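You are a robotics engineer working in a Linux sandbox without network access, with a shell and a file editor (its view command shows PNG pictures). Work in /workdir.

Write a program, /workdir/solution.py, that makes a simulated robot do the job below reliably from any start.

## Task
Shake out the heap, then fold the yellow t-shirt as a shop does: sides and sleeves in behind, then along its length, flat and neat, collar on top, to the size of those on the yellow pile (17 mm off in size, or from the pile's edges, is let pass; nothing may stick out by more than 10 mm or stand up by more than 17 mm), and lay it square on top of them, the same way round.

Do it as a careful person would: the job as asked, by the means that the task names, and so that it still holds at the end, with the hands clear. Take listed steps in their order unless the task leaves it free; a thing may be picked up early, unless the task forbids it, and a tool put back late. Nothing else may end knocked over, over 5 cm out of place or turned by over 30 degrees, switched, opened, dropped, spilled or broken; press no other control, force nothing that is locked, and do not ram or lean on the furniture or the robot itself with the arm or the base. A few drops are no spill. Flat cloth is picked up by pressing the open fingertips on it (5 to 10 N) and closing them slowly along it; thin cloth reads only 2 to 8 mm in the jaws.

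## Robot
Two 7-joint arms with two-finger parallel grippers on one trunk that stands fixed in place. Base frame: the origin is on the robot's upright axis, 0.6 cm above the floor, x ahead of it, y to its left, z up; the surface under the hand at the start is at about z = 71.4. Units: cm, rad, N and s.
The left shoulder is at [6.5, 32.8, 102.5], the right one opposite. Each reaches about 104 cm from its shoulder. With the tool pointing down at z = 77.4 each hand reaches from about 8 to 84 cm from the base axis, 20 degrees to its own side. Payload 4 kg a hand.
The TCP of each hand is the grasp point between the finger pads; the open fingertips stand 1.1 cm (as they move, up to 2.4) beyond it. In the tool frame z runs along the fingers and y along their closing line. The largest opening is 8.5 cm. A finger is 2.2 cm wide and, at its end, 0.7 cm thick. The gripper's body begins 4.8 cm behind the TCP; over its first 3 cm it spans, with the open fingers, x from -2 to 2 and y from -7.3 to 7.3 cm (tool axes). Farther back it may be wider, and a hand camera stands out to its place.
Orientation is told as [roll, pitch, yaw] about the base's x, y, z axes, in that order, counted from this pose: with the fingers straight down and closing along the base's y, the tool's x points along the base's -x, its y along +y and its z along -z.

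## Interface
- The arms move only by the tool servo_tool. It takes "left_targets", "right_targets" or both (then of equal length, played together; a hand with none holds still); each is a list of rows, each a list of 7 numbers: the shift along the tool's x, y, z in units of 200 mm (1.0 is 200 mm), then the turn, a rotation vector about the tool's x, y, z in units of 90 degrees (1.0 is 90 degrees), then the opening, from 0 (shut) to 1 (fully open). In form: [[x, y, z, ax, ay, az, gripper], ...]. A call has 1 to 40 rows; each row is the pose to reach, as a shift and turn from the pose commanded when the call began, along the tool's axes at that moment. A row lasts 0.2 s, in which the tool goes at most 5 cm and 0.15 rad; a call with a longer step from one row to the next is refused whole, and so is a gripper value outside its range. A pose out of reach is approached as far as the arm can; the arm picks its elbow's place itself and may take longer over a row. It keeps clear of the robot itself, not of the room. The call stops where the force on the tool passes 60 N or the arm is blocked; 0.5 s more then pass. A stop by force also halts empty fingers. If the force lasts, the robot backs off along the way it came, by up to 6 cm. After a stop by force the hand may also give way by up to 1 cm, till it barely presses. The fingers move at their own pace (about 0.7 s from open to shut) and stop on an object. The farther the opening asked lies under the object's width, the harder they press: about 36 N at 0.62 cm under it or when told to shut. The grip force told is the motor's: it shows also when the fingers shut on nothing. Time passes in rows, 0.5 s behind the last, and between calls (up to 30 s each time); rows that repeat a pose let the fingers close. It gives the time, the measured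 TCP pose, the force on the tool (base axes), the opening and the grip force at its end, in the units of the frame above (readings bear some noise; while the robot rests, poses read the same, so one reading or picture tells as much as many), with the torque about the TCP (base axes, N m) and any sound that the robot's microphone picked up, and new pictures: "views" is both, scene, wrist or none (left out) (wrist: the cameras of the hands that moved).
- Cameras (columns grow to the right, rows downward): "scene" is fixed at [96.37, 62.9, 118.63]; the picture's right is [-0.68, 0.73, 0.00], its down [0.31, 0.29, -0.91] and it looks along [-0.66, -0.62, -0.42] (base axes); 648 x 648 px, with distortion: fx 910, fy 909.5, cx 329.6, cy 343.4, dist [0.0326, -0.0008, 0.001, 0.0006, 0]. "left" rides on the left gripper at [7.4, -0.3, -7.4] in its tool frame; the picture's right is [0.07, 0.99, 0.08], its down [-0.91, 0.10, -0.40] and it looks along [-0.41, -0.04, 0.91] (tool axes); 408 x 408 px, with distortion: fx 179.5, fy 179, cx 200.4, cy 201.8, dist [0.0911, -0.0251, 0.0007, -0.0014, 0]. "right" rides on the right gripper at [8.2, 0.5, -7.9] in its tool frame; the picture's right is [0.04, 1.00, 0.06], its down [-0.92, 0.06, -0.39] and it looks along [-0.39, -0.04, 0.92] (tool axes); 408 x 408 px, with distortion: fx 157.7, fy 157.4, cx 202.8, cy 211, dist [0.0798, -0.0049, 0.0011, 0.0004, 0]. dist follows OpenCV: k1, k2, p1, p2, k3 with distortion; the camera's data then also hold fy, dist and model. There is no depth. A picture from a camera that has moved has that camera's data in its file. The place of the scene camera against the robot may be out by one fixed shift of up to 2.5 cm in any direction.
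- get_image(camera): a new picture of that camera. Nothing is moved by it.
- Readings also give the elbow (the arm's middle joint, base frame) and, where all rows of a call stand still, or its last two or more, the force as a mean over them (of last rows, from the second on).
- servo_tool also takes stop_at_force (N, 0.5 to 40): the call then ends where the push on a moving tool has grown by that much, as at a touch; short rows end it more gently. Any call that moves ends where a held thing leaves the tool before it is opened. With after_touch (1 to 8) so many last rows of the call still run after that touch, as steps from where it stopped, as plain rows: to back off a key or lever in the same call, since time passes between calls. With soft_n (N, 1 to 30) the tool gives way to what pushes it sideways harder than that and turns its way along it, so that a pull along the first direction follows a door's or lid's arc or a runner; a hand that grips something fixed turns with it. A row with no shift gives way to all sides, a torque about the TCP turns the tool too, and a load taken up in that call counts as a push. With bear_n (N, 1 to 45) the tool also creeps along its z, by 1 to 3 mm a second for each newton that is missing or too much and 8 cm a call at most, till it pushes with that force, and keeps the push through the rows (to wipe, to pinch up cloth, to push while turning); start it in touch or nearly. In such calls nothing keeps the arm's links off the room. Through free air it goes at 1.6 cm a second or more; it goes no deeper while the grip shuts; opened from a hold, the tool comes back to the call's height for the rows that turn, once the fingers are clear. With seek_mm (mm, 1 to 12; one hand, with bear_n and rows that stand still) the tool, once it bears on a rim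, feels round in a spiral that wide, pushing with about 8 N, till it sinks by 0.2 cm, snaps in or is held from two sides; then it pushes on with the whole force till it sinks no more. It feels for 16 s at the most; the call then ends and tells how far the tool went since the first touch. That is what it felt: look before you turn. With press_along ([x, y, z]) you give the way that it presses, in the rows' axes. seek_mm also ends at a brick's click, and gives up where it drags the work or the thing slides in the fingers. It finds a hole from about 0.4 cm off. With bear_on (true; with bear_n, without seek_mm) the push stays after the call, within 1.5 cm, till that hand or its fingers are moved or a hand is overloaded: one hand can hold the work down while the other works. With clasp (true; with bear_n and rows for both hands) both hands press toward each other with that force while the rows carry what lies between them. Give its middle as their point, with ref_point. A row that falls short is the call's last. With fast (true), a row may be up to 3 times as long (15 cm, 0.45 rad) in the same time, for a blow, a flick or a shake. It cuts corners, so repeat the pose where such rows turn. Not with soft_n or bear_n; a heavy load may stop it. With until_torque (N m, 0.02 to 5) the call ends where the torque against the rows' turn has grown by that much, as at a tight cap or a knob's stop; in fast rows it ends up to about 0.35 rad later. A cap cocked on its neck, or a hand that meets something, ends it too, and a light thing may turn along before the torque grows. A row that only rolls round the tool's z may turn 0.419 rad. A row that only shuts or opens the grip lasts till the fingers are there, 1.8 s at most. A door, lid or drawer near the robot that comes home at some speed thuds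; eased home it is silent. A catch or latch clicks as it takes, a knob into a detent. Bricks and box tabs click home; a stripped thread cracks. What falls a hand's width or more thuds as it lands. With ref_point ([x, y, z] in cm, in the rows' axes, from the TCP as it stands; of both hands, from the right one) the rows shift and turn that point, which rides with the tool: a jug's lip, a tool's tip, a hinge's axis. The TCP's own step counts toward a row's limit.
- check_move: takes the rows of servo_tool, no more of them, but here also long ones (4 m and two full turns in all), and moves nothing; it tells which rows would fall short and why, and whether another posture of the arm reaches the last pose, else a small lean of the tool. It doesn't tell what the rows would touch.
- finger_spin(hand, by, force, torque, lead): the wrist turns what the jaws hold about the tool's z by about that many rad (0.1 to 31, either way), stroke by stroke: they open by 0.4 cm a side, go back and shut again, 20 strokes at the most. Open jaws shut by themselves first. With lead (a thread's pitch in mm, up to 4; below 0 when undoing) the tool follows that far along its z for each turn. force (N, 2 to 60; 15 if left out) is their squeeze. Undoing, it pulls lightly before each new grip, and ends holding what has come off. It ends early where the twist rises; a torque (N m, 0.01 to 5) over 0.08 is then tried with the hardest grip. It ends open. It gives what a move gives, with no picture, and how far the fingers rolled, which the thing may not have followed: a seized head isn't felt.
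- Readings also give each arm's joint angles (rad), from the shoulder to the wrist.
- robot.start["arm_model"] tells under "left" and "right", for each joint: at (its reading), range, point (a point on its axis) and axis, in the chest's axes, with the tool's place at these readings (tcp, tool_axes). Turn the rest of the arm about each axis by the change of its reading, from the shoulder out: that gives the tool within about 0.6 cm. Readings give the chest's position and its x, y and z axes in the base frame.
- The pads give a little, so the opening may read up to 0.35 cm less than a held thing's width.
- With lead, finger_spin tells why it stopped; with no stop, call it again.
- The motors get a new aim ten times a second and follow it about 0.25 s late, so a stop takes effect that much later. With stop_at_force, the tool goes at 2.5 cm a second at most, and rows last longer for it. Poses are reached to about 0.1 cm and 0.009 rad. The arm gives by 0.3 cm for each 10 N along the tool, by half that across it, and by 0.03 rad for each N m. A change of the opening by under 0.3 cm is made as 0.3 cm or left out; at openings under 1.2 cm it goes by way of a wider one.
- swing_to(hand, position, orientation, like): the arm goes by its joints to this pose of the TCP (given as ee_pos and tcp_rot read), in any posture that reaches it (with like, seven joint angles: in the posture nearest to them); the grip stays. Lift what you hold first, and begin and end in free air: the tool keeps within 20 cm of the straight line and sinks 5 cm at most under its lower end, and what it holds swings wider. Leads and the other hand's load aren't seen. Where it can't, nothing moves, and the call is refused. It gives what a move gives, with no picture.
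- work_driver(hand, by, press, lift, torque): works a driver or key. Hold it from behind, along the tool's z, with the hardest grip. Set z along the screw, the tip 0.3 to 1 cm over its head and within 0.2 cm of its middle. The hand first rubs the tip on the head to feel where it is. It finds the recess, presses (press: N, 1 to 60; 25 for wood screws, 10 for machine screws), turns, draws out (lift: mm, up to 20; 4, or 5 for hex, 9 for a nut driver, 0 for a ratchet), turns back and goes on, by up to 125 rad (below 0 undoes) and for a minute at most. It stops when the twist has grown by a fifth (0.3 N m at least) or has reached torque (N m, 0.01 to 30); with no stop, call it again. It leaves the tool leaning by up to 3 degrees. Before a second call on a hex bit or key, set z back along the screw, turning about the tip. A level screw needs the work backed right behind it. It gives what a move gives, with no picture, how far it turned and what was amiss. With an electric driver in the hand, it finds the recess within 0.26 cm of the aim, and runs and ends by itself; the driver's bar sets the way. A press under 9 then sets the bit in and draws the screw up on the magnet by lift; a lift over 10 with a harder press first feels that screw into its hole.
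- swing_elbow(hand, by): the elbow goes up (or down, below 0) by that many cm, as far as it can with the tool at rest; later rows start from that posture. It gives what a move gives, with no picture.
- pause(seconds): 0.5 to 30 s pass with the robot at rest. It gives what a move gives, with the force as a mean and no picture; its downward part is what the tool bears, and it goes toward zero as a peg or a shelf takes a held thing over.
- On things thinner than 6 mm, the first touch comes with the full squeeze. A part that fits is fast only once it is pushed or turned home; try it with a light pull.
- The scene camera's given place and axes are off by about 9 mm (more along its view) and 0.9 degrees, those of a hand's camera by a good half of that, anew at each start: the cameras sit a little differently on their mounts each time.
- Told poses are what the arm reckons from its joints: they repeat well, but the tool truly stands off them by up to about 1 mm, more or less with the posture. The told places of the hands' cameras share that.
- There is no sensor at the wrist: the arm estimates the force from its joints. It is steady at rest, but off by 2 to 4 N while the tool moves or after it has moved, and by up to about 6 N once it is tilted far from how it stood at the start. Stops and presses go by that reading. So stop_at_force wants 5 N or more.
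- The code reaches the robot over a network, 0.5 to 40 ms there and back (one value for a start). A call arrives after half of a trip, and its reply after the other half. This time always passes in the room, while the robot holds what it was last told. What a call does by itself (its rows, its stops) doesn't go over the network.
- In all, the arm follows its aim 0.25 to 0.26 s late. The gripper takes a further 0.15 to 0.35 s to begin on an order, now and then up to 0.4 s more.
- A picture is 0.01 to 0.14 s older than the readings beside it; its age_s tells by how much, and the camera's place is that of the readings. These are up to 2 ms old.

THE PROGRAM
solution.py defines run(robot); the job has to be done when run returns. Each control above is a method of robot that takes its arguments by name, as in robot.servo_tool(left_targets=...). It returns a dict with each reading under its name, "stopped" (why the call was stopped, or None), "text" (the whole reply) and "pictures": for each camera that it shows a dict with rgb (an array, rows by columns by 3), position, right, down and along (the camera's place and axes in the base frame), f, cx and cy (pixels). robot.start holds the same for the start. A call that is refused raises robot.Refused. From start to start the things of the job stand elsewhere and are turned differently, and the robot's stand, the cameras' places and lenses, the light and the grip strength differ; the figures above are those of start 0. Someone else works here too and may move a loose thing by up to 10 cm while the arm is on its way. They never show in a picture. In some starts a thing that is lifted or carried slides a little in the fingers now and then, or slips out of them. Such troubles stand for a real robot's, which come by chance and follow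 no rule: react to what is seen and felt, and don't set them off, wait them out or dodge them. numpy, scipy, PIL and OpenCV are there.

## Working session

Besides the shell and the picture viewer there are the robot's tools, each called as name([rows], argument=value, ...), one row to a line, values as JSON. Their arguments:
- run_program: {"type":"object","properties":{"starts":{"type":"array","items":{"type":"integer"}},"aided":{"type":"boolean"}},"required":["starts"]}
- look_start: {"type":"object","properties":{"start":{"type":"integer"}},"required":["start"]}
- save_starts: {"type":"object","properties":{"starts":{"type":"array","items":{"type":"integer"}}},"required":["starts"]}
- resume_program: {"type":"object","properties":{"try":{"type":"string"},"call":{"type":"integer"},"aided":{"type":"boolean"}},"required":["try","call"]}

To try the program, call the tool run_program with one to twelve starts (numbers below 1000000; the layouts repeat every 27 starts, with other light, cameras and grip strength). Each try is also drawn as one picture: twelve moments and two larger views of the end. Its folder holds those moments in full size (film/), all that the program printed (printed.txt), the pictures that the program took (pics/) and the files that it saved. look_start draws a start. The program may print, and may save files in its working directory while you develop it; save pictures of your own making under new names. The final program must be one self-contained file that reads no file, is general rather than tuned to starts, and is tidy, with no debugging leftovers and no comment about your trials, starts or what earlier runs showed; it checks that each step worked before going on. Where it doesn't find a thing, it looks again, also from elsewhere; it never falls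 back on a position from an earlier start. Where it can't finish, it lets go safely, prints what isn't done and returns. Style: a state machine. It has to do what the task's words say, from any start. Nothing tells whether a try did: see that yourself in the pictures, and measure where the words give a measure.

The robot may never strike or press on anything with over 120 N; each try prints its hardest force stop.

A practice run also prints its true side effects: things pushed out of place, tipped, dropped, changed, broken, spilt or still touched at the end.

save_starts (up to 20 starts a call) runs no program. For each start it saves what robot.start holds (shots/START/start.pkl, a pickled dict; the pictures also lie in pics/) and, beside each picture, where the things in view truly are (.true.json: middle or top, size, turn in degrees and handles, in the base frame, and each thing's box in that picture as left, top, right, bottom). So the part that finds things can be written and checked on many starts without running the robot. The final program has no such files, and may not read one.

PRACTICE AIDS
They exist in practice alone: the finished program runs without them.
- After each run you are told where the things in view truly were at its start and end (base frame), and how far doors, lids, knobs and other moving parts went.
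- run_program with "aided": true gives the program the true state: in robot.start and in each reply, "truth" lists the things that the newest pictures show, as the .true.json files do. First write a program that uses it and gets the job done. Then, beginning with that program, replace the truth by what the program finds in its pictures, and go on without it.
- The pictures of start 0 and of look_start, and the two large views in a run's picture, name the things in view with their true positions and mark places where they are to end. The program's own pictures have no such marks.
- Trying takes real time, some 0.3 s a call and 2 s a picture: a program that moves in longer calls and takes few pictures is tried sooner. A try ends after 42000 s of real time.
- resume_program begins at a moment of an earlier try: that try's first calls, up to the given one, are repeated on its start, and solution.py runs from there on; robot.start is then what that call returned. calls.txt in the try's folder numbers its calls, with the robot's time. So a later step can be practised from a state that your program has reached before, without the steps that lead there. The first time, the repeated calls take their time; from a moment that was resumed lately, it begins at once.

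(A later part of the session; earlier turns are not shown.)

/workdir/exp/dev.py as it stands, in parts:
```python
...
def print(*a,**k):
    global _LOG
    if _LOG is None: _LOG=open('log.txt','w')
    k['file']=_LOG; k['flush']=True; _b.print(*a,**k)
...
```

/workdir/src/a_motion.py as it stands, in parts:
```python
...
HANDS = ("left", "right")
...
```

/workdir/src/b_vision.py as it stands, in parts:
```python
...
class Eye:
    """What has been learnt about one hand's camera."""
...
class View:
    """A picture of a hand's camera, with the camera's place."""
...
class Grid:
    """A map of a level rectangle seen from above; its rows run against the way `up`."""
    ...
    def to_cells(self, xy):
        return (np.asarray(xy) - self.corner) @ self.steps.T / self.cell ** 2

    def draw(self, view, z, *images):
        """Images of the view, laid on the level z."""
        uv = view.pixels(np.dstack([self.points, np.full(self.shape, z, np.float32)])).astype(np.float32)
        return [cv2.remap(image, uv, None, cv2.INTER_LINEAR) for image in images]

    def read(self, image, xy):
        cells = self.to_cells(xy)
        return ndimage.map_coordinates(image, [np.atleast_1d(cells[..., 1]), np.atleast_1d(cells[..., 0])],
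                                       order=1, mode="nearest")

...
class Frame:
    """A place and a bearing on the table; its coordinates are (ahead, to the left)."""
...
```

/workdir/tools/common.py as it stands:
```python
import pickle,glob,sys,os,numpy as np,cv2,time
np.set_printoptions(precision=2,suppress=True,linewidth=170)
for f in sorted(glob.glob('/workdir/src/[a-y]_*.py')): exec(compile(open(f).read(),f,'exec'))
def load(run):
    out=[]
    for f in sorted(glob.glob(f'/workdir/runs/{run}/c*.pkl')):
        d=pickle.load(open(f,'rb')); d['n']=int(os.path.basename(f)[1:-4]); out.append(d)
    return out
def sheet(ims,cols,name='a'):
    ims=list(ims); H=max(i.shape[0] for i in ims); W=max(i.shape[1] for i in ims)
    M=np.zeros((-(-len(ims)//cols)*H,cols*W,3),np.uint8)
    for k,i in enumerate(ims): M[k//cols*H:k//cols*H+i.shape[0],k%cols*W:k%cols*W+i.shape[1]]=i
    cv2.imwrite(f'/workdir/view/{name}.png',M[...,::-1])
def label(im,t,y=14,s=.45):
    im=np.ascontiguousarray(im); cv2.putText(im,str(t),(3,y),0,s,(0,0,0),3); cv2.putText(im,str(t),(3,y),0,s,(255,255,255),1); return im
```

run_program(starts=[0,3,5,8,12,9], aided=true)

```text
start 0: the program ran to its end; ended at 260 s after 141 calls; force stops 1, the hardest at 60 N; side effects: none; picture: runs/007_start0/film.png
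truly, at the start (base frame, cm): yellow t-shirt middle [66.7, 17.1, 74.7], its own corners (two of the hem, then the upper outer ends) [[68.9, 20.1, 71.5], [69.6, 15.3, 71.6], [66.9, 10.8, 71.5], [59.6, 23.9, 71.5]], the middle of its top edge [66.5, 12.3, 74.8], 19% lying open; folded yellow t-shirt middle [71.9, -29.6, 74.5], turned -91.0 degrees; folded yellow t-shirt middle [72.0, -29.0, 72.4], turned -94.0 degrees
truly, at the end (base frame, cm): yellow t-shirt middle [69.4, 2.7, 71.9], its own corners (two of the hem, then the upper outer ends) [[84.1, -14.1, 74.2], [87.0, 16.1, 72.8], [58.3, 21.1, 71.5], [54.8, -15.5, 72.5]], the middle of its top edge [50.0, 5.6, 71.6], 86% lying open

start 3: the program ran to its end; ended at 284 s after 146 calls; force stops 0; side effects: none; picture: runs/007_start3/film.png
truly, at the start (base frame, cm): yellow t-shirt middle [62.3, 23.3, 75.6], its own corners (two of the hem, then the upper outer ends) [[64.6, 28.0, 72.8], [65.9, 23.0, 72.9], [63.0, 16.7, 72.7], [55.6, 27.5, 72.7]], the middle of its top edge [62.1, 17.9, 75.4], 19% lying open; welcome tray middle [59.4, 63.2, 73.8], turned -89.0 degrees; folded yellow t-shirt middle [61.0, -15.4, 75.8], turned -59.0 degrees; brandy flask middle [78.7, 53.4, 77.5], turned -83.0 degrees; folded yellow t-shirt middle [60.6, -15.6, 73.6], turned -62.0 degrees
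truly, at the end (base frame, cm): yellow t-shirt middle [65.5, 21.3, 73.0], its own corners (two of the hem, then the upper outer ends) [[82.7, 4.3, 75.3], [82.0, 34.3, 73.7], [55.1, 39.9, 74.9], [54.7, -0.2, 73.5]], the middle of its top edge [46.1, 22.4, 73.0], 88% lying open; folded yellow t-shirt middle [61.0, -15.4, 75.8], turned -59.0 degrees; folded yellow t-shirt middle [60.6, -15.6, 73.6], turned -62.0 degrees

start 5: the program ran to its end; ended at 285 s after 143 calls; force stops 0; side effects: none; picture: runs/007_start5/film.png
truly, at the start (base frame, cm): yellow t-shirt middle [70.7, -23.9, 75.7], its own corners (two of the hem, then the upper outer ends) [[65.6, -23.6, 72.7], [70.1, -21.1, 75.4], [71.0, -34.3, 72.7], [66.8, -17.8, 72.7]], the middle of its top edge [77.7, -30.6, 73.1], 18% lying open; folded yellow t-shirt middle [43.8, -45.8, 75.7], turned -95.0 degrees; folded yellow t-shirt middle [43.4, -45.6, 73.6], turned -98.0 degrees
truly, at the end (base frame, cm): yellow t-shirt middle [66.4, -20.7, 73.1], its own corners (two of the hem, then the upper outer ends) [[40.5, -24.9, 72.8], [56.6, 2.8, 73.1], [89.7, -6.5, 73.5], [59.3, -42.9, 73.6]], the middle of its top edge [69.9, -20.1, 73.2], 74% lying open

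start 8: the program ran to its end; ended at 277 s after 140 calls; force stops 0; side effects: none; picture: runs/007_start8/film.png
truly, at the start (base frame, cm): yellow t-shirt middle [59.7, 27.9, 73.4], its own corners (two of the hem, then the upper outer ends) [[58.2, 37.4, 71.4], [60.9, 33.4, 72.8], [48.8, 34.3, 72.9], [69.1, 21.1, 71.3]], the middle of its top edge [53.9, 35.4, 71.3], 25% lying open; welcome tray middle [55.3, 67.8, 72.4], turned -84.0 degrees; brandy flask middle [75.2, 59.6, 76.1], turned -86.0 degrees; folded yellow t-shirt middle [66.6, -4.4, 74.3], turned -108.0 degrees
truly, at the end (base frame, cm): yellow t-shirt middle [63.5, 31.7, 71.6], its own corners (two of the hem, then the upper outer ends) [[81.4, 46.2, 73.8], [85.1, 18.3, 72.7], [52.4, 13.6, 73.5], [51.9, 49.6, 73.0]], the middle of its top edge [43.6, 31.3, 71.4], 93% lying open

start 12: the program ran to its end; ended at 283 s after 146 calls; force stops 0; side effects: none; picture: runs/007_start12/film.png
truly, at the start (base frame, cm): yellow t-shirt middle [58.4, 43.4, 74.6], its own corners (two of the hem, then the upper outer ends) [[54.9, 47.9, 72.3], [54.7, 51.7, 72.3], [63.3, 50.0, 75.4], [63.1, 47.0, 72.2]], the middle of its top edge [61.0, 39.9, 77.7], 22% lying open; welcome tray middle [47.6, 75.7, 73.3], turned -78.0 degrees; brandy flask middle [68.4, 70.6, 77.0], turned -46.0 degrees; brandy flask middle [66.1, 81.3, 77.0], turned -78.0 degrees
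truly, at the end (base frame, cm): yellow t-shirt middle [60.8, 40.7, 72.5], its own corners (two of the hem, then the upper outer ends) [[83.1, 33.0, 74.7], [77.2, 58.2, 73.9], [45.6, 61.3, 72.8], [56.9, 14.8, 73.1]], the middle of its top edge [41.8, 36.1, 72.4], 94% lying open

start 9: the program ran to its end; ended at 249 s after 139 calls; force stops 0; side effects: none; picture: runs/007_start9/film.png
truly, at the start (base frame, cm): yellow t-shirt middle [64.7, 12.3, 74.5], its own corners (two of the hem, then the upper outer ends) [[62.3, 5.9, 71.8], [65.1, 10.6, 73.3], [71.8, 3.2, 71.8], [58.0, 23.7, 71.8]], the middle of its top edge [72.5, 13.0, 72.0], 24% lying open; folded yellow t-shirt middle [57.9, -26.3, 74.8], turned -104.0 degrees; folded yellow t-shirt middle [57.7, -26.4, 72.7], turned -106.0 degrees; welcome tray middle [58.8, 53.5, 72.9], turned -98.0 degrees
truly, at the end (base frame, cm): yellow t-shirt middle [65.0, 7.7, 72.1], its own corners (two of the hem, then the upper outer ends) [[82.9, 20.8, 74.9], [82.0, -7.7, 74.1], [51.9, -11.1, 72.0], [52.4, 23.8, 73.0]], the middle of its top edge [45.7, 8.3, 71.9], 83% lying open; folded yellow t-shirt middle [57.9, -26.3, 74.8], turned -104.0 degrees; folded yellow t-shirt middle [57.7, -26.4, 72.7], turned -106.0 degrees
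```

```bash
cd /workdir && for s in 0 3 5 8 9 12; do echo == $s; grep -E '^(felt|centre|TAIL|STRETCH|exposed|PINCH F)|reach|REFUSED|stopped' runs/007_start$s/log.txt | cut -c1-330; tail -n2 runs/007_start$s/log.txt | head -n1| cut -c1-60; done
```

```text
== 0
felt 71.39850543468285 71.39864338675697 [-3.4 -2.2  9.8]
centre [67.96  3.32] [ 23.89 -13.36] z 71.39850543468285 pile [ 71.77 -29.56] -0.7333366700413346 75.09864338675698
TAIL [70.96  3.57] [23.15 19.52 16.48  3.02]
TAIL [66.96 19.32] [24.84  0.45  8.09 39.42]
STRETCH (38.9, 0.7) (40.9, 0.8, 0.32, 0.4) (42.9, 1.2, 0.32, 0.4) (44.9, 1.9, 0.32, 0.4) (46.9, 2.1, 0.32, 0.4) (48.9, 4.5, 0.32, 0.4) (50.9, 6.4, 0.32, 0.4)
   #88 servo_tool l20 r20 {'views': 'scene'} t=147.4 real=791 | l [78.66, 26.74, 75.31] F[-0.2, -0.9, -1.4] o=0.32 | r [74.94, -21.29, 77.5] F[-1.0, 2.6, 3.3] o=0.4 stops so far: 1, the hardest at 60 N stopped in row 20 (right hand): the force on the tool passed its limit at 60 N (the readings are from after the stop); the comma
exposed [10.04  0.13  0.13  0.68]
STRETCH (38.5, 0.0) (40.5, -0.4, 0.4, 0.43) (42.5, 1.7, 0.4, 0.43) (44.5, 3.3, 0.43, 0.43) (46.5, 6.8, 0.47, 0.43)
exposed [0.13 0.47 0.15 1.37]
STRETCH (25.6, -0.4) (27.6, 0.2, 0.4, 0.25) (29.6, 3.2, 0.4, 0.25) (31.6, 6.7, 0.43, 0.25)
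exposed [0.27 0.67 0.26 0.35]
STRETCH (25.6, -0.5) (27.6, 2.0, 0.47, 0.65) (29.6, 3.8, 0.47, 0.72) (31.6, 7.1, 0.5, 0.72)
      truth [[84.1, -14.1, 74.2], [87.0, 16.1, 72.8], [58.3,
== 3
felt 72.64850543468285 72.89980961700238 [-2.8  3.2 10.3]
centre [64.87 20.52] [23.18 -2.53] z 72.64850543468285 pile [ 61.   -15.37] 31.020742561658945 76.59980961700238
TAIL [61.37 19.77] [20.84 17.42 15.19  0.93]
TAIL [62.37 37.52] [23.8   1.33  7.43 39.75]
STRETCH (39.9, -0.8) (41.9, -0.3, 0.3, 0.23) (43.9, -0.3, 0.3, 0.23) (45.9, 0.4, 0.3, 0.23) (47.9, 1.4, 0.3, 0.23) (49.9, 2.9, 0.3, 0.23) (51.9, 4.4, 0.34, 0.23) (53.9, 7.6, 0.34, 0.27)
exposed [7.64 0.21 0.13 0.08]
STRETCH (36.8, -0.6) (38.8, -0.6, 0.42, 0.34) (40.8, -0.4, 0.42, 0.34) (42.8, 0.1, 0.42, 0.34) (44.8, 0.6, 0.42, 0.42) (46.8, 1.9, 0.34, 0.46) (48.8, 4.1, 0.34, 0.34) (50.8, 5.8, 0.34, 0.42)
exposed [0.07 0.14 0.26 0.38]
STRETCH (43.1, -1.0) (45.1, -0.2, 0.34, 0.42) (47.1, 2.8, 0.34, 0.42) (49.1, 6.0, 0.34, 0.42)
exposed [0.08 0.24 0.14 0.87]
STRETCH (26.2, -0.4) (28.2, -1.0, 0.34, 0.23) (30.2, 1.8, 0.34, 0.23) (32.2, 4.1, 0.34, 0.23) (34.2, 7.7, 0.42, 0.23)
      truth [[82.7, 4.3, 75.3], [82.0, 34.3, 73.7], [55.1, 3
== 5
felt 72.59850543468283 72.59025240600353 [-0.6 -1.5  9.5]
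centre [ 67.4  -20.22] [23.73  1.45] z 72.59850543468283 pile [ 43.8  -45.74] -5.078389429527344 76.29025240600353
TAIL [ 69.15 -23.47] [20.44 18.03  1.23 25.64]
TAIL [ 49.4  -27.47] [13.82 23.6  40.26  2.09]
STRETCH (40.5, 0.0) (42.5, 1.3, 0.24, 0.28) (44.5, 2.4, 0.24, 0.28) (46.5, 2.7, 0.28, 0.28) (48.5, 5.8, 0.28, 0.28)
exposed [3.71 0.23 0.09 0.21]
STRETCH (41.4, 0.1) (43.4, 1.1, 0.36, 0.4) (45.4, 2.7, 0.36, 0.4) (47.4, 3.5, 0.4, 0.4) (49.4, 7.5, 0.44, 0.4)
exposed [6.   0.17 0.13 0.11]
STRETCH (37.9, -0.5) (39.9, 1.0, 0.2, 0.4) (41.9, 0.4, 0.2, 0.4) (43.9, 2.6, 0.2, 0.4) (45.9, 4.1, 0.24, 0.4) (47.9, 6.1, 0.24, 0.4)
exposed [5.34 0.28 0.06 0.76]
STRETCH (38.6, -0.2) (40.6, 0.1, 0.24, 0.52) (42.6, -0.2, 0.24, 0.52) (44.6, 2.0, 0.24, 0.56) (46.6, 3.8, 0.24, 0.56) (48.6, 6.5, 0.24, 0.6)
      truth [[40.5, -24.9, 72.8], [56.6, 2.8, 73.1], [89.7, 
== 8
felt 71.12679927950957 70.91453473670624 [-2.6  1.1  8.6]
centre [64.35 30.68] [23.5   2.52] z 71.12679927950957 pile [66.61 -4.43] -18.09227708510296 74.61453473670625
TAIL [64.85 14.93] [16.82  7.1   2.17 38.73]
TAIL [59.85 49.43] [ 9.75 29.38 42.5   1.13]
STRETCH (42.0, 0.2) (44.0, 0.7, 0.24, 0.28) (46.0, 1.0, 0.24, 0.28) (48.0, 3.1, 0.24, 0.28) (50.0, 5.4, 0.28, 0.28)
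exposed [0.25 0.2  0.13 1.54]
STRETCH (27.1, -0.7) (29.1, 1.4, 0.2, 0.36) (31.1, 1.7, 0.2, 0.36) (33.1, 4.5, 0.2, 0.36) (35.1, 7.5, 0.2, 0.36)
exposed [0.16 0.29 2.6  2.56]
STRETCH (25.6, -0.4) (27.6, 1.1, 0.64, 0.32) (29.6, 3.1, 0.68, 0.32) (31.6, 6.0, 0.72, 0.32)
exposed [0.6  0.22 2.68 2.68]
STRETCH (24.3, 0.0) (26.3, 1.3, 0.52, 0.48) (28.3, 2.9, 0.52, 0.52) (30.3, 5.2, 0.56, 0.52)
      truth [[81.4, 46.2, 73.8], [85.1, 18.3, 72.7], [52.4, 
== 9
felt 71.59850183468433 71.76133767158868 [-2.6 -0.9  8.7]
centre [63.02  7.33] [23.46 -6.07] z 71.59850183468433 pile [ 57.85 -26.28] -13.616897406150535 75.46133767158868
TAIL [49.02 -4.92] [22.09  5.85 17.   37.89]
TAIL [51.77 20.58] [27.58 40.4  29.69  0.86]
STRETCH (37.1, 0.3) (39.1, 0.3, 0.32, 0.36) (41.1, 0.8, 0.32, 0.36) (43.1, 2.1, 0.32, 0.36) (45.1, 2.5, 0.32, 0.36) (47.1, 5.0, 0.32, 0.36) (49.1, 6.0, 0.32, 0.36)
exposed [0.46 0.22 0.24 0.52]
STRETCH (26.3, -0.2) (28.3, 0.7, 0.24, 0.32) (30.3, 2.9, 0.24, 0.32) (32.3, 8.3, 0.24, 0.32)
exposed [1.27 1.18 1.38 2.14]
STRETCH (25.6, 0.1) (27.6, 0.7, 0.44, 0.48) (29.6, 4.4, 0.44, 0.48) (31.6, 6.6, 0.44, 0.53)
exposed [1.38 0.03 0.78 2.02]
STRETCH (25.1, -0.1) (27.1, 1.7, 0.36, 0.32) (29.1, 6.4, 0.36, 0.36)
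      truth [[82.9, 20.8, 74.9], [82.0, -7.7, 74.1], [51.9, 
== 12
felt 72.12850543468284 71.76751363688255 [-2.6  0.2  9.5]
centre [60.52 37.69] [23.01 -6.4 ] z 72.12850543468284 pile [73.04  2.84] -18.754883603414566 75.46751363688256
TAIL [55.52 27.44] [33.7  35.28 12.48 17.68]
TAIL [54.77 47.94] [ 7.2   0.9  28.89 33.25]
STRETCH (34.8, -1.0) (36.8, -1.2, 0.47, 0.28) (38.8, -0.4, 0.47, 0.28) (40.8, 0.0, 0.47, 0.28) (42.8, 1.0, 0.47, 0.28) (44.8, 2.1, 0.47, 0.28) (46.8, 4.6, 0.35, 0.28) (48.8, 8.0, 0.4, 0.28)
exposed [0.09 0.64 6.04 0.18]
STRETCH (24.2, -1.2) (26.2, -0.2, 0.35, 0.25) (28.2, 1.3, 0.35, 0.25) (30.2, 4.7, 0.35, 0.25) (32.2, 9.2, 0.35, 0.25)
exposed [2.41 1.82 0.13 0.14]
STRETCH (40.6, -0.6) (42.6, -0.1, 0.35, 0.33) (44.6, 0.8, 0.35, 0.33) (46.6, 2.6, 0.35, 0.33) (48.6, 4.4, 0.35, 0.33) (50.6, 7.8, 0.35, 0.35)
exposed [0.32 0.18 0.59 0.25]
STRETCH (25.1, -0.4) (27.1, 0.9, 0.33, 0.35) (29.1, 1.7, 0.33, 0.4) (31.1, 3.2, 0.33, 0.35) (33.1, 2.8, 0.33, 0.25) (35.1, 5.7, 0.35, 0.25)
      truth [[83.1, 33.0, 74.7], [77.2, 58.2, 73.9], [45.6, 
```

View /workdir/runs/007_start8/film.png

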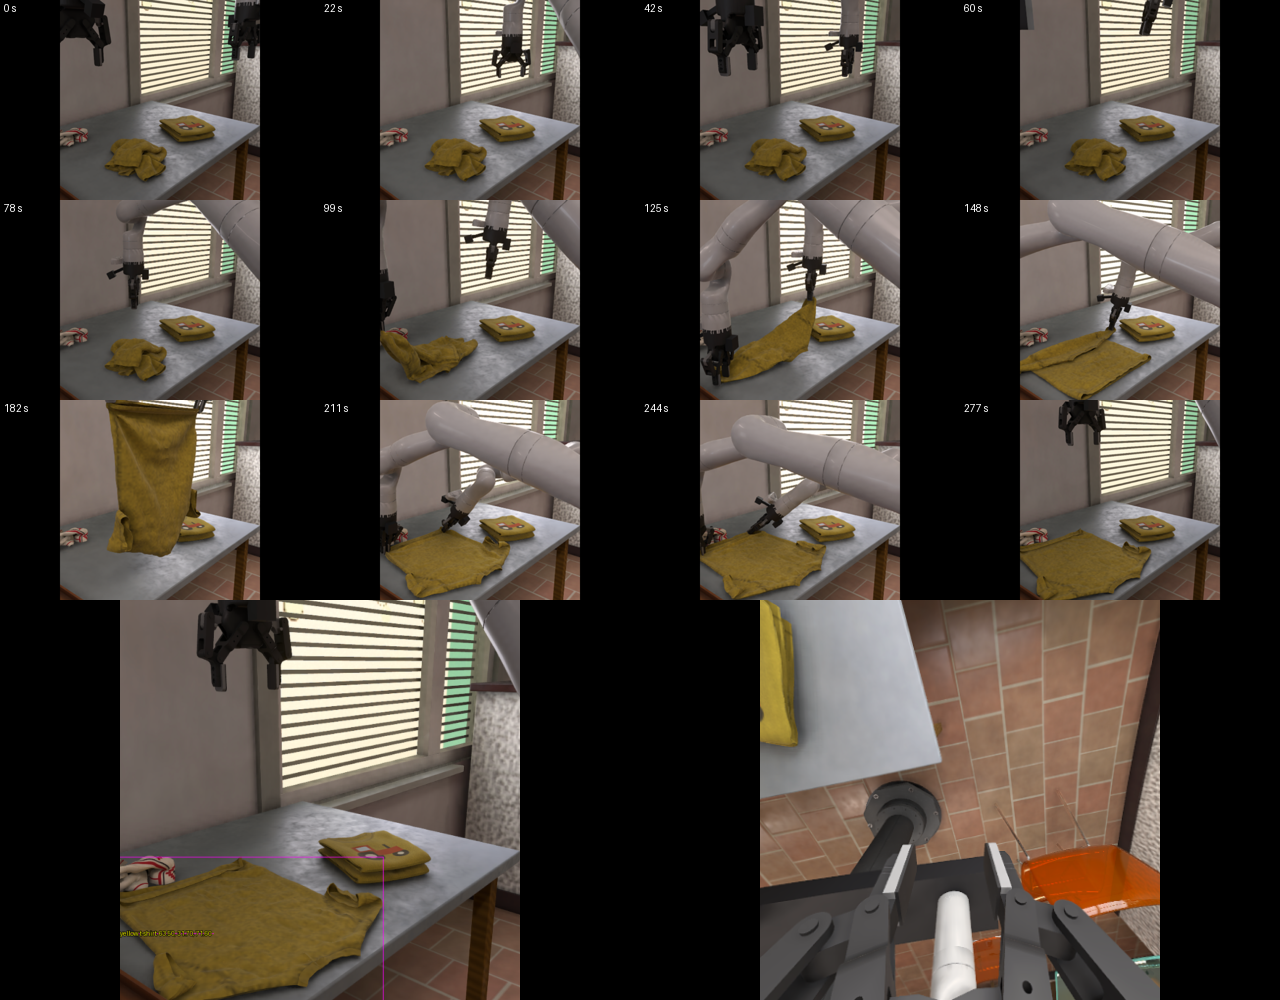

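```bash
cd /workdir && cat > tools/tops.py <<'E'
exec(open('/workdir/tools/common.py').read())
def survey(run):
    S=pickle.load(open(f'/workdir/runs/{run}/survey.pkl','rb')); eyes={}
    for h in HANDS:
        eyes[h]=Eye(); vars(eyes[h]).update(S['eye'][h])
    S['eyes']=eyes; S['E']=Frame(S['edge']['origin'],S['edge']['angle']); S['P']=Frame(S['pile']['origin'],S['pile']['angle'])
    return S
def views(run,S,first=0):
    for d in load(run):
        if d['n']<first: continue
        for h,p in d['pictures'].items():
            if h=='scene': continue
            ax=Rotation.from_euler('xyz',d['state'][h+'_tcp_rot']).as_matrix()*[-1,1,-1]
            v=View(p,S['eyes'][h],ax); v.n=d['n']; v.hand=h; v.truth=next((t for t in d['truth'] or [] if t['name']=='yellow t-shirt'),None); v.state=d['state']
            yield v
def top(v,S,size=(56,64),cell=.2,centre=None,dz=.5,up=None):
    G=Grid(S['centre'] if centre is None else centre,size,cell,S['E'].angle if up is None else up)
    im,=G.draw(v,S['z']+dz,v.rgb); im=np.ascontiguousarray(im)
    g=im[im.sum(2)>0].mean(); im=np.clip(im*(125/g),0,255).astype('u1')
    return G,im
def marks(G,im,v):
    if v.truth:
        for k,c in enumerate(v.truth['own_corners']+[v.truth['neck']]):
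            cv2.circle(im,tuple(np.round(G.to_cells(c[:2])).astype(int)),3,[(255,0,0),(255,0,255),(0,0,255),(0,255,255),(0,255,0)][k],1)
E
python3 - <<'E'
exec(open('/workdir/tools/tops.py').read())
ims=[]
for s in (0,3,5,8,9,12):
    run=f'007_start{s}'; S=survey(run); V=list(views(run,S))[-4:]
    for v in V:
        G,im=top(v,S,size=(52,64)); marks(G,im,v); ims.append(label(im,f'{s} #{v.n} {v.truth["lies_open"]}'))
sheet(ims,4)
E
for s in 0 3 5 8 9 12; do grep -o 't=[0-9.]* real=[0-9]*' runs/007_start$s/log.txt | sed -n '50p;$p' | tr '\n' ' '; echo; done
```

```text
t=79.6 real=63 t= real=1863 
t=80.5 real=63 t= real=2023 
t=82.0 real=66 t= real=2260 
t=76.8 real=61 t= real=1867 
t=80.5 real=64 t= real=1738 
t=77.8 real=63 t= real=2043 
```

View /workdir/view/a.png

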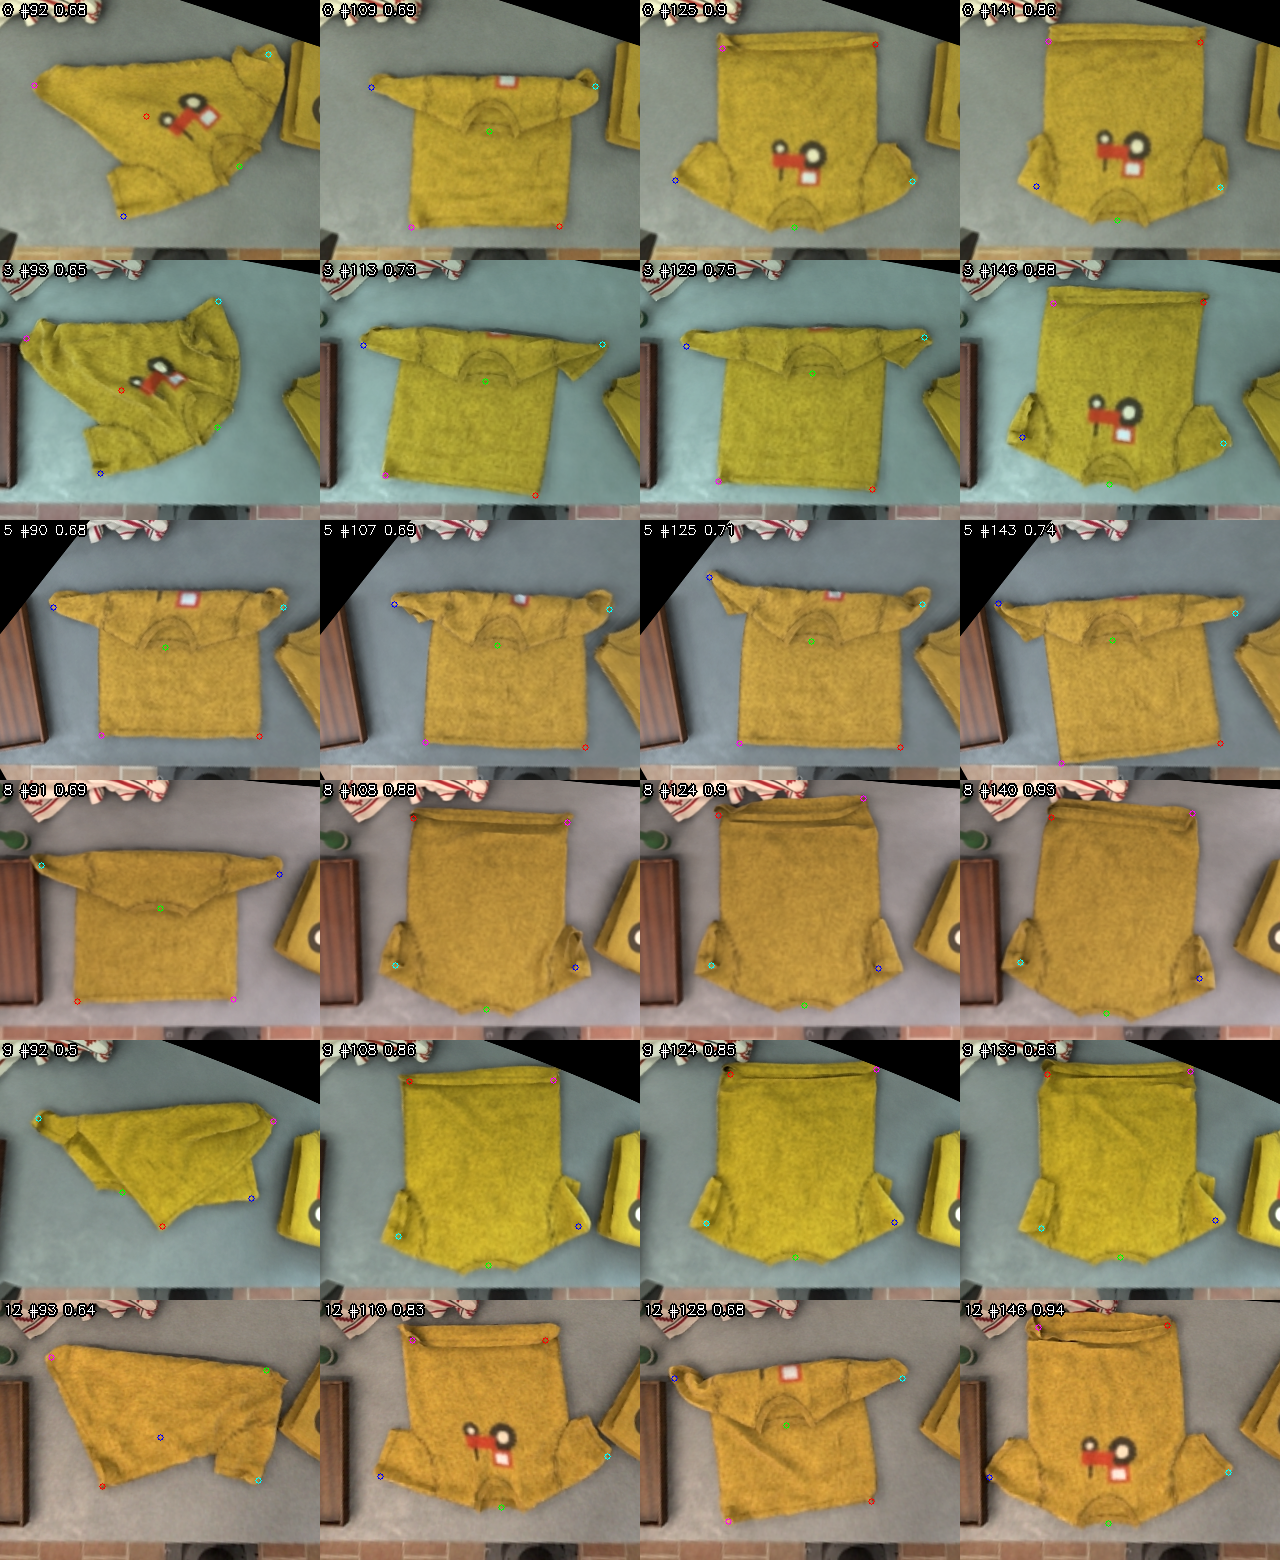

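```bash
cd /workdir && sed -n '/#92 /,/#125 /p' runs/007_start8/log.txt | grep -v truth | cut -c1-200 | head -48; grep -A3 '#88 ' runs/007_start0/log.txt | cut -c1-500
```

```text
   #92 servo_tool l10 r10 {'fast': True} t=158.9 real=773 | l [45.58, 44.51, 89.57] F[1.0, 0.7, 0.6] o=4.0 | r [49.32, 15.56, 89.28] F[-0.4, -0.2, 1.6] o=3.92
   #93 servo_tool l5 r5  t=160.4 real=777 | l [45.5, 44.55, 74.44] F[0.8, 0.1, 0.9] o=4.0 | r [49.33, 15.56, 74.13] F[-0.4, 0.2, 0.8] o=3.92
   #94 servo_tool l4 r4 {'bear_n': 7} t=161.7 real=787 | l [45.5, 44.53, 73.76] F[0.2, 0.1, 2.0] o=4.0 | r [49.42, 15.68, 73.6] F[-0.7, 0.4, 6.7] o=3.96
   #95 servo_tool l3 r3  t=172.5 real=887 | l [45.53, 44.47, 73.96] F[0.2, -0.7, 1.8] o=0.2 | r [49.48, 15.76, 73.8] F[0.4, 2.4, 5.1] o=0.36
PINCH True
   #96 servo_tool l9 r9 {'fast': True} t=174.8 real=914 | l [45.48, 42.47, 121.52] F[0.3, 0.5, 0.6] o=0.2 | r [47.93, 15.09, 121.07] F[0.8, -0.3, -0.9] o=0.36
   #97 servo_tool l5 r5 {'fast': True} t=177.9 real=941 | l [45.46, 42.36, 121.54] F[0.9, 1.1, 0.6] o=0.2 | r [47.88, 15.08, 121.12] F[0.3, -0.3, 0.7] o=0.36
   #98 servo_tool l1 r1  t=178.6 real=948 | l [45.37, 43.36, 121.56] F[0.1, -1.9, 1.4] o=0.2 | r [47.96, 14.1, 121.07] F[0.3, 1.0, 0.5] o=0.36
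   #99 servo_tool l1 r1  t=179.3 real=953 | l [45.33, 44.32, 121.53] F[0.4, -1.7, 1.2] o=0.2 | r [48.07, 13.25, 121.13] F[-0.8, 1.6, -1.1] o=0.36
   #100 servo_tool l1 r1  t=180.1 real=960 | l [45.23, 45.1, 121.5] F[1.7, -4.0, 1.7] o=0.2 | r [48.17, 12.44, 121.12] F[-0.2, 4.9, -0.2] o=0.36
   #101 servo_tool l1 r1  t=180.8 real=966 | l [45.19, 46.01, 121.51] F[1.4, -7.3, 0.8] o=0.2 | r [48.19, 11.56, 121.14] F[0.3, 7.7, 0.4] o=0.36
STRETCH (27.1, -0.7) (29.1, 1.4, 0.2, 0.36) (31.1, 1.7, 0.2, 0.36) (33.1, 4.5, 0.2, 0.36) (35.1, 7.5, 0.2, 0.36)
   #102 servo_tool l1 r1  t=181.6 real=973 | l [45.21, 45.2, 121.6] F[0.4, -2.7, 0.0] o=0.2 | r [48.15, 12.25, 121.18] F[1.1, 3.3, -0.1] o=0.36
   #103 servo_tool l5 r5 {'fast': True} t=184.8 real=998 | l [45.23, 45.18, 121.51] F[0.8, -3.4, 0.8] o=0.2 | r [48.24, 12.26, 121.2] F[0.1, 4.2, -0.2] o=0.36
   #104 servo_tool l23 r23 {'views': 'scene'} t=190.1 real=1054 | l [80.8, 48.66, 75.11] F[1.1, -2.0, 1.3] o=0.2 | r [82.83, 15.56, 74.33] F[-0.6, 2.9, -0.3] o=0.36
   #105 servo_tool l1 r1  t=191.9 real=1072 | l [80.75, 48.93, 75.04] F[0.0, 0.4, 1.6] o=4.48 | r [83.14, 15.25, 74.33] F[0.4, -0.2, 2.4] o=4.56
   #106 servo_tool l14 r14 {'fast': True} t=196.2 real=1083 | l [61.14, 30.84, 111.36] F[0.8, 0.0, 0.6] o=8.52 | r [47.86, -37.84, 105.61] F[0.7, 0.6, 1.5] o=4.48
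   #107 pause  {'seconds': 0.5} t=197.2 real=1084 | l [61.14, 30.82, 111.35] F[0.8, 0.3, 0.5] o=8.52 | r [47.86, -37.82, 105.65] F[0.7, 0.2, 1.4] o=4.48
   #108 get_image  {'camera': 'left'} t= real=1085
LAID 1 {'name': 'yellow t-shirt', 'centre': [64.5, 29.2, 71.6], 'corners': [[84.9, 14.2, 72.4], [83.2, 45.7, 71.3], [49.6, 48.5, 71.7], [53.2, 8.0, 71.6]], 'top_z': 74.1, 'own_corners': [[81.2, 45.8, 
exposed [0.16 0.29 2.6  2.56]
PAIR (np.float64(0.5674343603677434), {'left': array([81.19, 44.08, 71.19,  0.06,  0.2 ,  0.01,  4.  ]), 'right': array([83.23, 16.48, 71.71,  0.23,  0.68,  0.16,  4.  ])}, (0, 1))
   #109 servo_tool l8 r8 {'fast': True} t=200.4 real=1087 | l [80.72, 43.92, 89.52] F[-0.4, 2.0, 1.5] o=3.96 | r [81.67, 16.08, 88.57] F[0.7, 0.5, -0.4] o=4.2
   #110 servo_tool l5 r5  t=203.3 real=1103 | l [80.69, 44.01, 74.58] F[1.2, 0.2, 0.5] o=3.96 | r [81.7, 16.01, 74.04] F[1.1, 0.7, 0.5] o=3.88
   #111 servo_tool l4 r4 {'bear_n': 7} t=204.6 real=1114 | l [81.04, 44.07, 73.75] F[-0.4, 0.4, 6.6] o=4.0 | r [82.2, 16.28, 73.82] F[-1.5, 0.4, 4.5] o=3.92
   #112 servo_tool l3 r3  t=211.2 real=1185 | l [81.09, 43.83, 73.93] F[0.7, -0.8, 6.6] o=0.68 | r [82.18, 16.43, 73.84] F[-0.6, 1.8, 4.5] o=0.32
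PINCH True
   #113 servo_tool l9 r9 {'fast': True} t=214.5 real=1217 | l [45.76, 41.43, 121.11] F[2.0, -0.2, 1.3] o=0.64 | r [47.86, 15.64, 121.08] F[-0.1, 0.3, 0.2] o=0.32
   #114 servo_tool l5 r5 {'fast': True} t=218.6 real=1261 | l [45.77, 41.44, 121.07] F[0.5, 0.2, 0.3] o=0.64 | r [47.92, 15.76, 121.13] F[0.6, -0.5, 1.2] o=0.32
   #115 servo_tool l1 r1  t=220.0 real=1275 | l [45.63, 42.49, 121.15] F[0.6, -1.1, 0.6] o=0.64 | r [48.03, 14.7, 121.07] F[0.9, 1.2, 0.1] o=0.32
   #116 servo_tool l1 r1  t=220.7 real=1281 | l [45.44, 43.24, 121.19] F[0.8, -2.9, 1.5] o=0.68 | r [48.15, 13.93, 121.26] F[0.0, 3.2, 0.4] o=0.32
   #117 servo_tool l1 r1  t=221.4 real=1288 | l [45.41, 44.13, 121.17] F[0.1, -5.9, 0.8] o=0.72 | r [48.18, 13.1, 121.13] F[0.7, 6.2, -0.6] o=0.32
STRETCH (25.6, -0.4) (27.6, 1.1, 0.64, 0.32) (29.6, 3.1, 0.68, 0.32) (31.6, 6.0, 0.72, 0.32)
   #118 servo_tool l1 r1  t=222.2 real=1299 | l [45.46, 43.39, 121.18] F[-0.1, -1.7, 1.9] o=0.68 | r [48.15, 13.81, 121.2] F[1.0, 1.2, 0.7] o=0.32
   #119 servo_tool l5 r5 {'fast': True} t=226.0 real=1347 | l [45.45, 43.43, 121.14] F[-0.7, -1.9, 0.4] o=0.68 | r [48.17, 13.83, 121.15] F[-0.3, 2.2, 0.4] o=0.32
   #120 servo_tool l23 r23 {'views': 'scene'} t=231.3 real=1411 | l [80.81, 47.09, 74.64] F[0.4, -2.3, 0.6] o=0.68 | r [82.7, 17.11, 74.16] F[-0.4, 2.9, 0.5] o=0.32
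   #121 servo_tool l1 r1  t=232.7 real=1428 | l [80.76, 47.15, 74.56] F[0.0, 0.5, 1.2] o=4.44 | r [82.89, 16.85, 74.06] F[0.3, 1.2, 0.1] o=4.56
   #122 servo_tool l10 r10 {'fast': True} t=236.2 real=1446 | l [61.27, 30.81, 110.82] F[1.6, -0.3, 1.1] o=8.52 | r [47.63, -38.0, 105.48] F[1.3, 0.9, 0.9] o=4.56
   #123 pause  {'seconds': 0.5} t=237.2 real=1446 | l [61.27, 30.81, 110.82] F[1.5, -0.2, 1.2] o=8.52 | r [47.64, -38.0, 105.47] F[1.3, 0.8, 0.9] o=4.56
   #124 get_image  {'camera': 'left'} t= real=1447
LAID 2 {'name': 'yellow t-shirt', 'centre': [65.1, 30.9, 71.6], 'corners': [[53.9, 9.7, 71.7], [87.8, 19.6, 72.0], [83.3, 48.3, 72.3], [49.4, 49.1, 72.0]], 'top_z': 74.4, 'own_corners': [[81.5, 48.9, 
exposed [0.6  0.22 2.68 2.68]
PAIR (np.float64(0.7460578844976413), {'left': array([81.71, 47.37, 71.19, -0.25,  0.19, -0.05,  4.  ]), 'right': array([86.81, 21.37, 71.89,  0.68,  0.7 ,  0.56,  4.  ])}, (0, 1))
   #125 servo_tool l9 r9 {'fast': True} t=240.7 real=1450 | l [81.09, 47.41, 89.07] F[0.9, 1.7, 0.3] o=4.04 | r [85.37, 20.09, 88.1] F[0.5, 0.2, 0.7] o=3.96
   #88 servo_tool l20 r20 {'views': 'scene'} t=147.4 real=791 | l [78.66, 26.74, 75.31] F[-0.2, -0.9, -1.4] o=0.32 | r [74.94, -21.29, 77.5] F[-1.0, 2.6, 3.3] o=0.4 stops so far: 1, the hardest at 60 N stopped in row 20 (right hand): the force on the tool passed its limit at 60 N (the readings are from after the stop); the commanded pose is now the measured one
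      truth [[71.0, 5.7, 71.9], [79.5, 26.8, 73.1], [51.4, 12.2, 72.7], [78.0, -21.5, 75.2]] neck [59.6, -12.1, 71.6] open 0.67 top 77.3 
   #89 servo_tool l1 r1  t=149.3 real=804 | l [78.7, 26.85, 75.15] F[-0.5, 0.6, -0.4] o=4.54 | r [75.07, -21.4, 77.37] F[1.0, 2.2, 2.1] o=4.46 stops so far: 1, the hardest at 60 N
   #90 servo_tool l7 r7 {'fast': True} t=152.6 real=807 | l [61.46, 6.36, 110.79] F[-0.7, 1.3, -0.6] o=8.53 | r [44.23, -50.22, 105.58] F[0.2, 0.5, -0.9] o=4.46 stops so far: 1, the hardest at 60 N
```

```bash
cd /workdir && python3 - <<'E'
exec(open('/workdir/tools/tops.py').read())
ims=[]
for s,k in ((0,-2),(8,-1)):
    run=f'007_start{s}'; S=survey(run); v=list(views(run,S))[k]
    G,im=top(v,S,size=(50,54),cell=.085); marks(G,im,v); ims.append(label(im,f'{s} #{v.n} {v.truth["lies_open"]}'))
for s,k in ((8,-1),(3,-1)):
    D=[d for d in load(f'007_start{s}') if 'scene' in d['pictures']]
    ims.append(D[k]['pictures']['scene']['rgb'][60:,:635])
sheet(ims,2)
E
```

```text
(no output)
```

View /workdir/view/a.png

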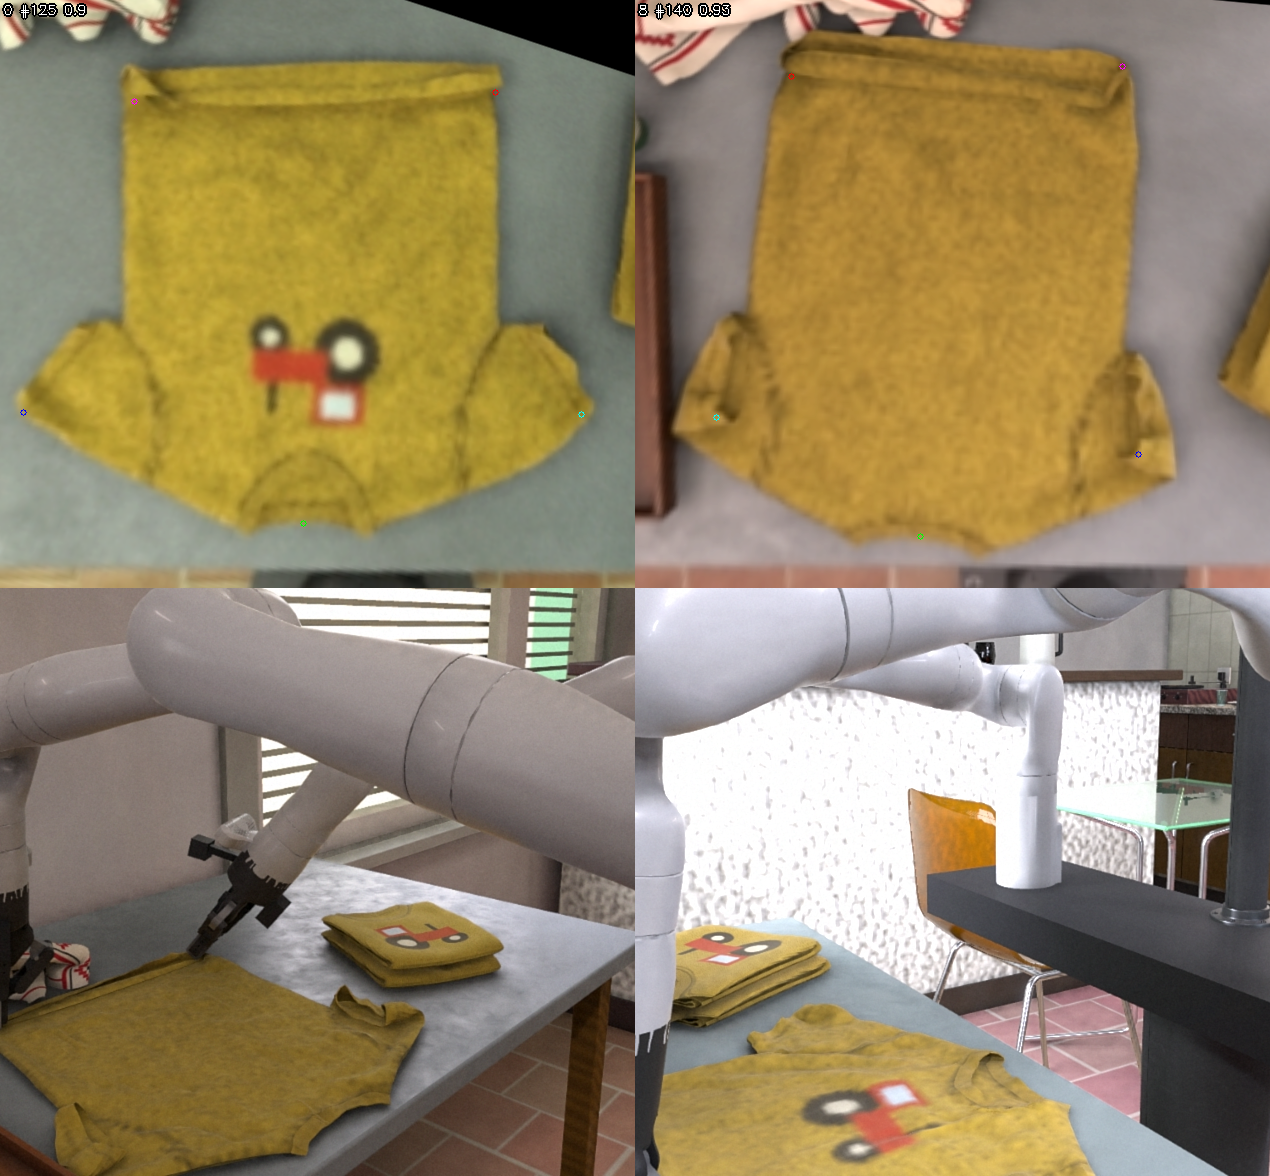

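```bash
cd /workdir && python3 - <<'E'
import re
for s in (0,3,5,8,9,12):
    L=[l for l in open(f'runs/007_start{s}/log.txt') if l.startswith('   #')]
    out=[]
    for i,l in enumerate(L):
        if "'bear_n': 7" in l:
            t=[float(re.search(r't=([\d.]+)',x).group(1)) for x in L[i-1:i+2]]
            out.append(f"{t[1]-t[0]:.1f}+{t[2]-t[1]:.1f} F{re.findall(r', ([-0-9.]+)] o',l)}>{re.findall(r', ([-0-9.]+)] o',L[i+1])}".replace("'",""))
    print(s,' | '.join(out))
E
grep -B1 -A2 bear_n runs/004_start0/log.txt runs/004_start0/printed.txt 2>/dev/null | cut -c1-220 | head -12; sed -n '94,96p' runs/007_start8/calls.txt | cut -c1-400; grep -n -A6 "def pinch" exp/base.py exp/e2.py | cut -c1-200
```

```text
0 1.3+2.6 F[5.3]>[3.6] | 1.4+1.9 F[5.5]>[7.0] | 1.4+2.9 F[7.1]>[4.4] | 1.4+6.9 F[4.6, 5.5]>[2.5, 6.1] | 1.3+6.7 F[2.7, 6.7]>[1.9, 6.3] | 1.3+6.7 F[6.2, 6.1]>[5.6, 6.8]
3 1.4+6.5 F[7.0]>[7.2] | 1.3+2.1 F[7.1]>[7.1] | 1.4+6.4 F[6.5]>[6.9] | 1.3+10.7 F[4.5, 6.0]>[4.0, 6.2] | 1.3+6.7 F[5.7, 5.3]>[6.7, 4.6] | 1.8+6.9 F[5.4, 7.6]>[5.1, 5.9]
5 1.4+2.1 F[7.6]>[8.6] | 1.4+7.1 F[3.6]>[4.5] | 1.4+2.0 F[6.2]>[5.8] | 1.4+10.8 F[2.9, 7.1]>[2.1, 6.9] | 1.3+6.9 F[0.8, 6.0]>[0.2, 5.4] | 1.3+10.9 F[2.2, 6.9]>[1.1, 6.4]
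8 1.3+6.6 F[7.4]>[8.0] | 1.3+2.1 F[4.1]>[4.8] | 1.3+2.3 F[6.0]>[5.4] | 1.3+10.8 F[2.0, 6.7]>[1.8, 5.1] | 1.3+6.6 F[6.6, 4.5]>[6.6, 4.5] | 1.3+6.7 F[6.1, 5.1]>[6.0, 4.5]
9 1.3+2.1 F[6.0]>[5.3] | 1.3+2.3 F[6.8]>[5.3] | 1.4+2.4 F[7.3]>[6.5] | 1.3+2.6 F[6.8, 6.8]>[7.8, 5.6] | 1.3+6.6 F[6.1, 6.6]>[7.3, 6.7] | 2.5+6.6 F[5.6, 5.6]>[6.6, 5.2]
12 1.3+6.3 F[7.0]>[7.7] | 1.4+6.6 F[5.5]>[4.4] | 1.3+6.7 F[7.8]>[7.1] | 1.3+6.5 F[5.3, 3.2]>[7.1, 3.2] | 1.8+6.7 F[6.4, 6.5]>[6.4, 6.9] | 1.4+6.4 F[8.0, 4.5]>[7.4, 4.0]
runs/004_start0/printed.txt-   #5 servo_tool l12  t=19.4 real=21 | l [75.15, 13.52, 74.41] F[0.5, 2.5, 0.9] o=4.46
runs/004_start0/printed.txt:   #6 servo_tool l3 {'bear_n': 7} t=20.5 real=31 | l [75.2, 13.48, 74.13] F[-1.1, 2.7, 5.8] o=4.54
runs/004_start0/printed.txt-   #7 servo_tool l5  t=23.5 real=68 | l [75.26, 13.45, 74.35] F[0.2, 2.0, 6.3] o=0.65
runs/004_start0/printed.txt-   #8 get_image  {'camera': 'left'} t= real=70
--
runs/004_start0/printed.txt-   #17 servo_tool l11  t=45.1 real=289 | l [57.96, 22.13, 74.04] F[0.8, -0.6, 0.1] o=4.46
runs/004_start0/printed.txt:   #18 servo_tool l3 {'bear_n': 7} t=46.3 real=300 | l [57.99, 22.19, 73.68] F[-0.9, 0.3, 5.9] o=4.54
runs/004_start0/printed.txt-   #19 servo_tool l5  t=49.2 real=329 | l [58.22, 22.35, 73.95] F[1.6, 2.1, 9.0] o=0.43
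runs/004_start0/printed.txt-   #20 get_image  {'camera': 'left'} t= real=330
94 161.7 s servo_tool
95 172.5 s servo_tool
96 174.8 s servo_tool
exp/e2.py:17:def pinch(m,h,xy,zt,gap=4.5):
exp/e2.py-18-    a=m.arm[h]; p=a.leaning(pose(xy,zt,a.bearing(xy),gap=gap)); p[Z]+=1.1*np.sin(np.linalg.norm(p[4:6]))
exp/e2.py-19-    m.go({h:a.leaning(changed(p,14))},{h:changed(p,3)},{h:changed(p,.6),'step':1.3})
exp/e2.py-20-    p=m.at[h]
exp/e2.py-21-    m.play({h:[p]*3},bear_n=7)
exp/e2.py-22-    p=m.at[h]
exp/e2.py-23-    m.play({h:[changed(p,0.01*k,gap=gap*(1-k/5)) for k in range(1,6)]})
```

```bash
cd /workdir && cat > solution.py <<'E'
import os,time
def run(robot):
    print(time.strftime('%H:%M:%S'), os.getcwd(), os.path.exists('/workdir/runs/007_start8/survey.pkl'), [k for k in robot.start if not k.startswith(('left','right'))], robot.start.get('time'))
E
for s in 0 3 5 8; do grep -h "^LAID" runs/007_start$s/log.txt | grep -o "top_z': [0-9.]*" | tr '\n' ' '; grep -o ' z [0-9.]*' runs/007_start$s/log.txt; done
```

```text
top_z': 73.9 top_z': 74.6 top_z': 74.6 top_z': 75.7  z 71.39850543468285
top_z': 75.6 top_z': 74.9 top_z': 75.0 top_z': 75.3  z 72.64850543468285
top_z': 75.6 top_z': 75.3 top_z': 75.8 top_z': 75.4  z 72.59850543468283
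top_z': 74.4 top_z': 74.1 top_z': 74.4 top_z': 74.1  z 71.12679927950957
```

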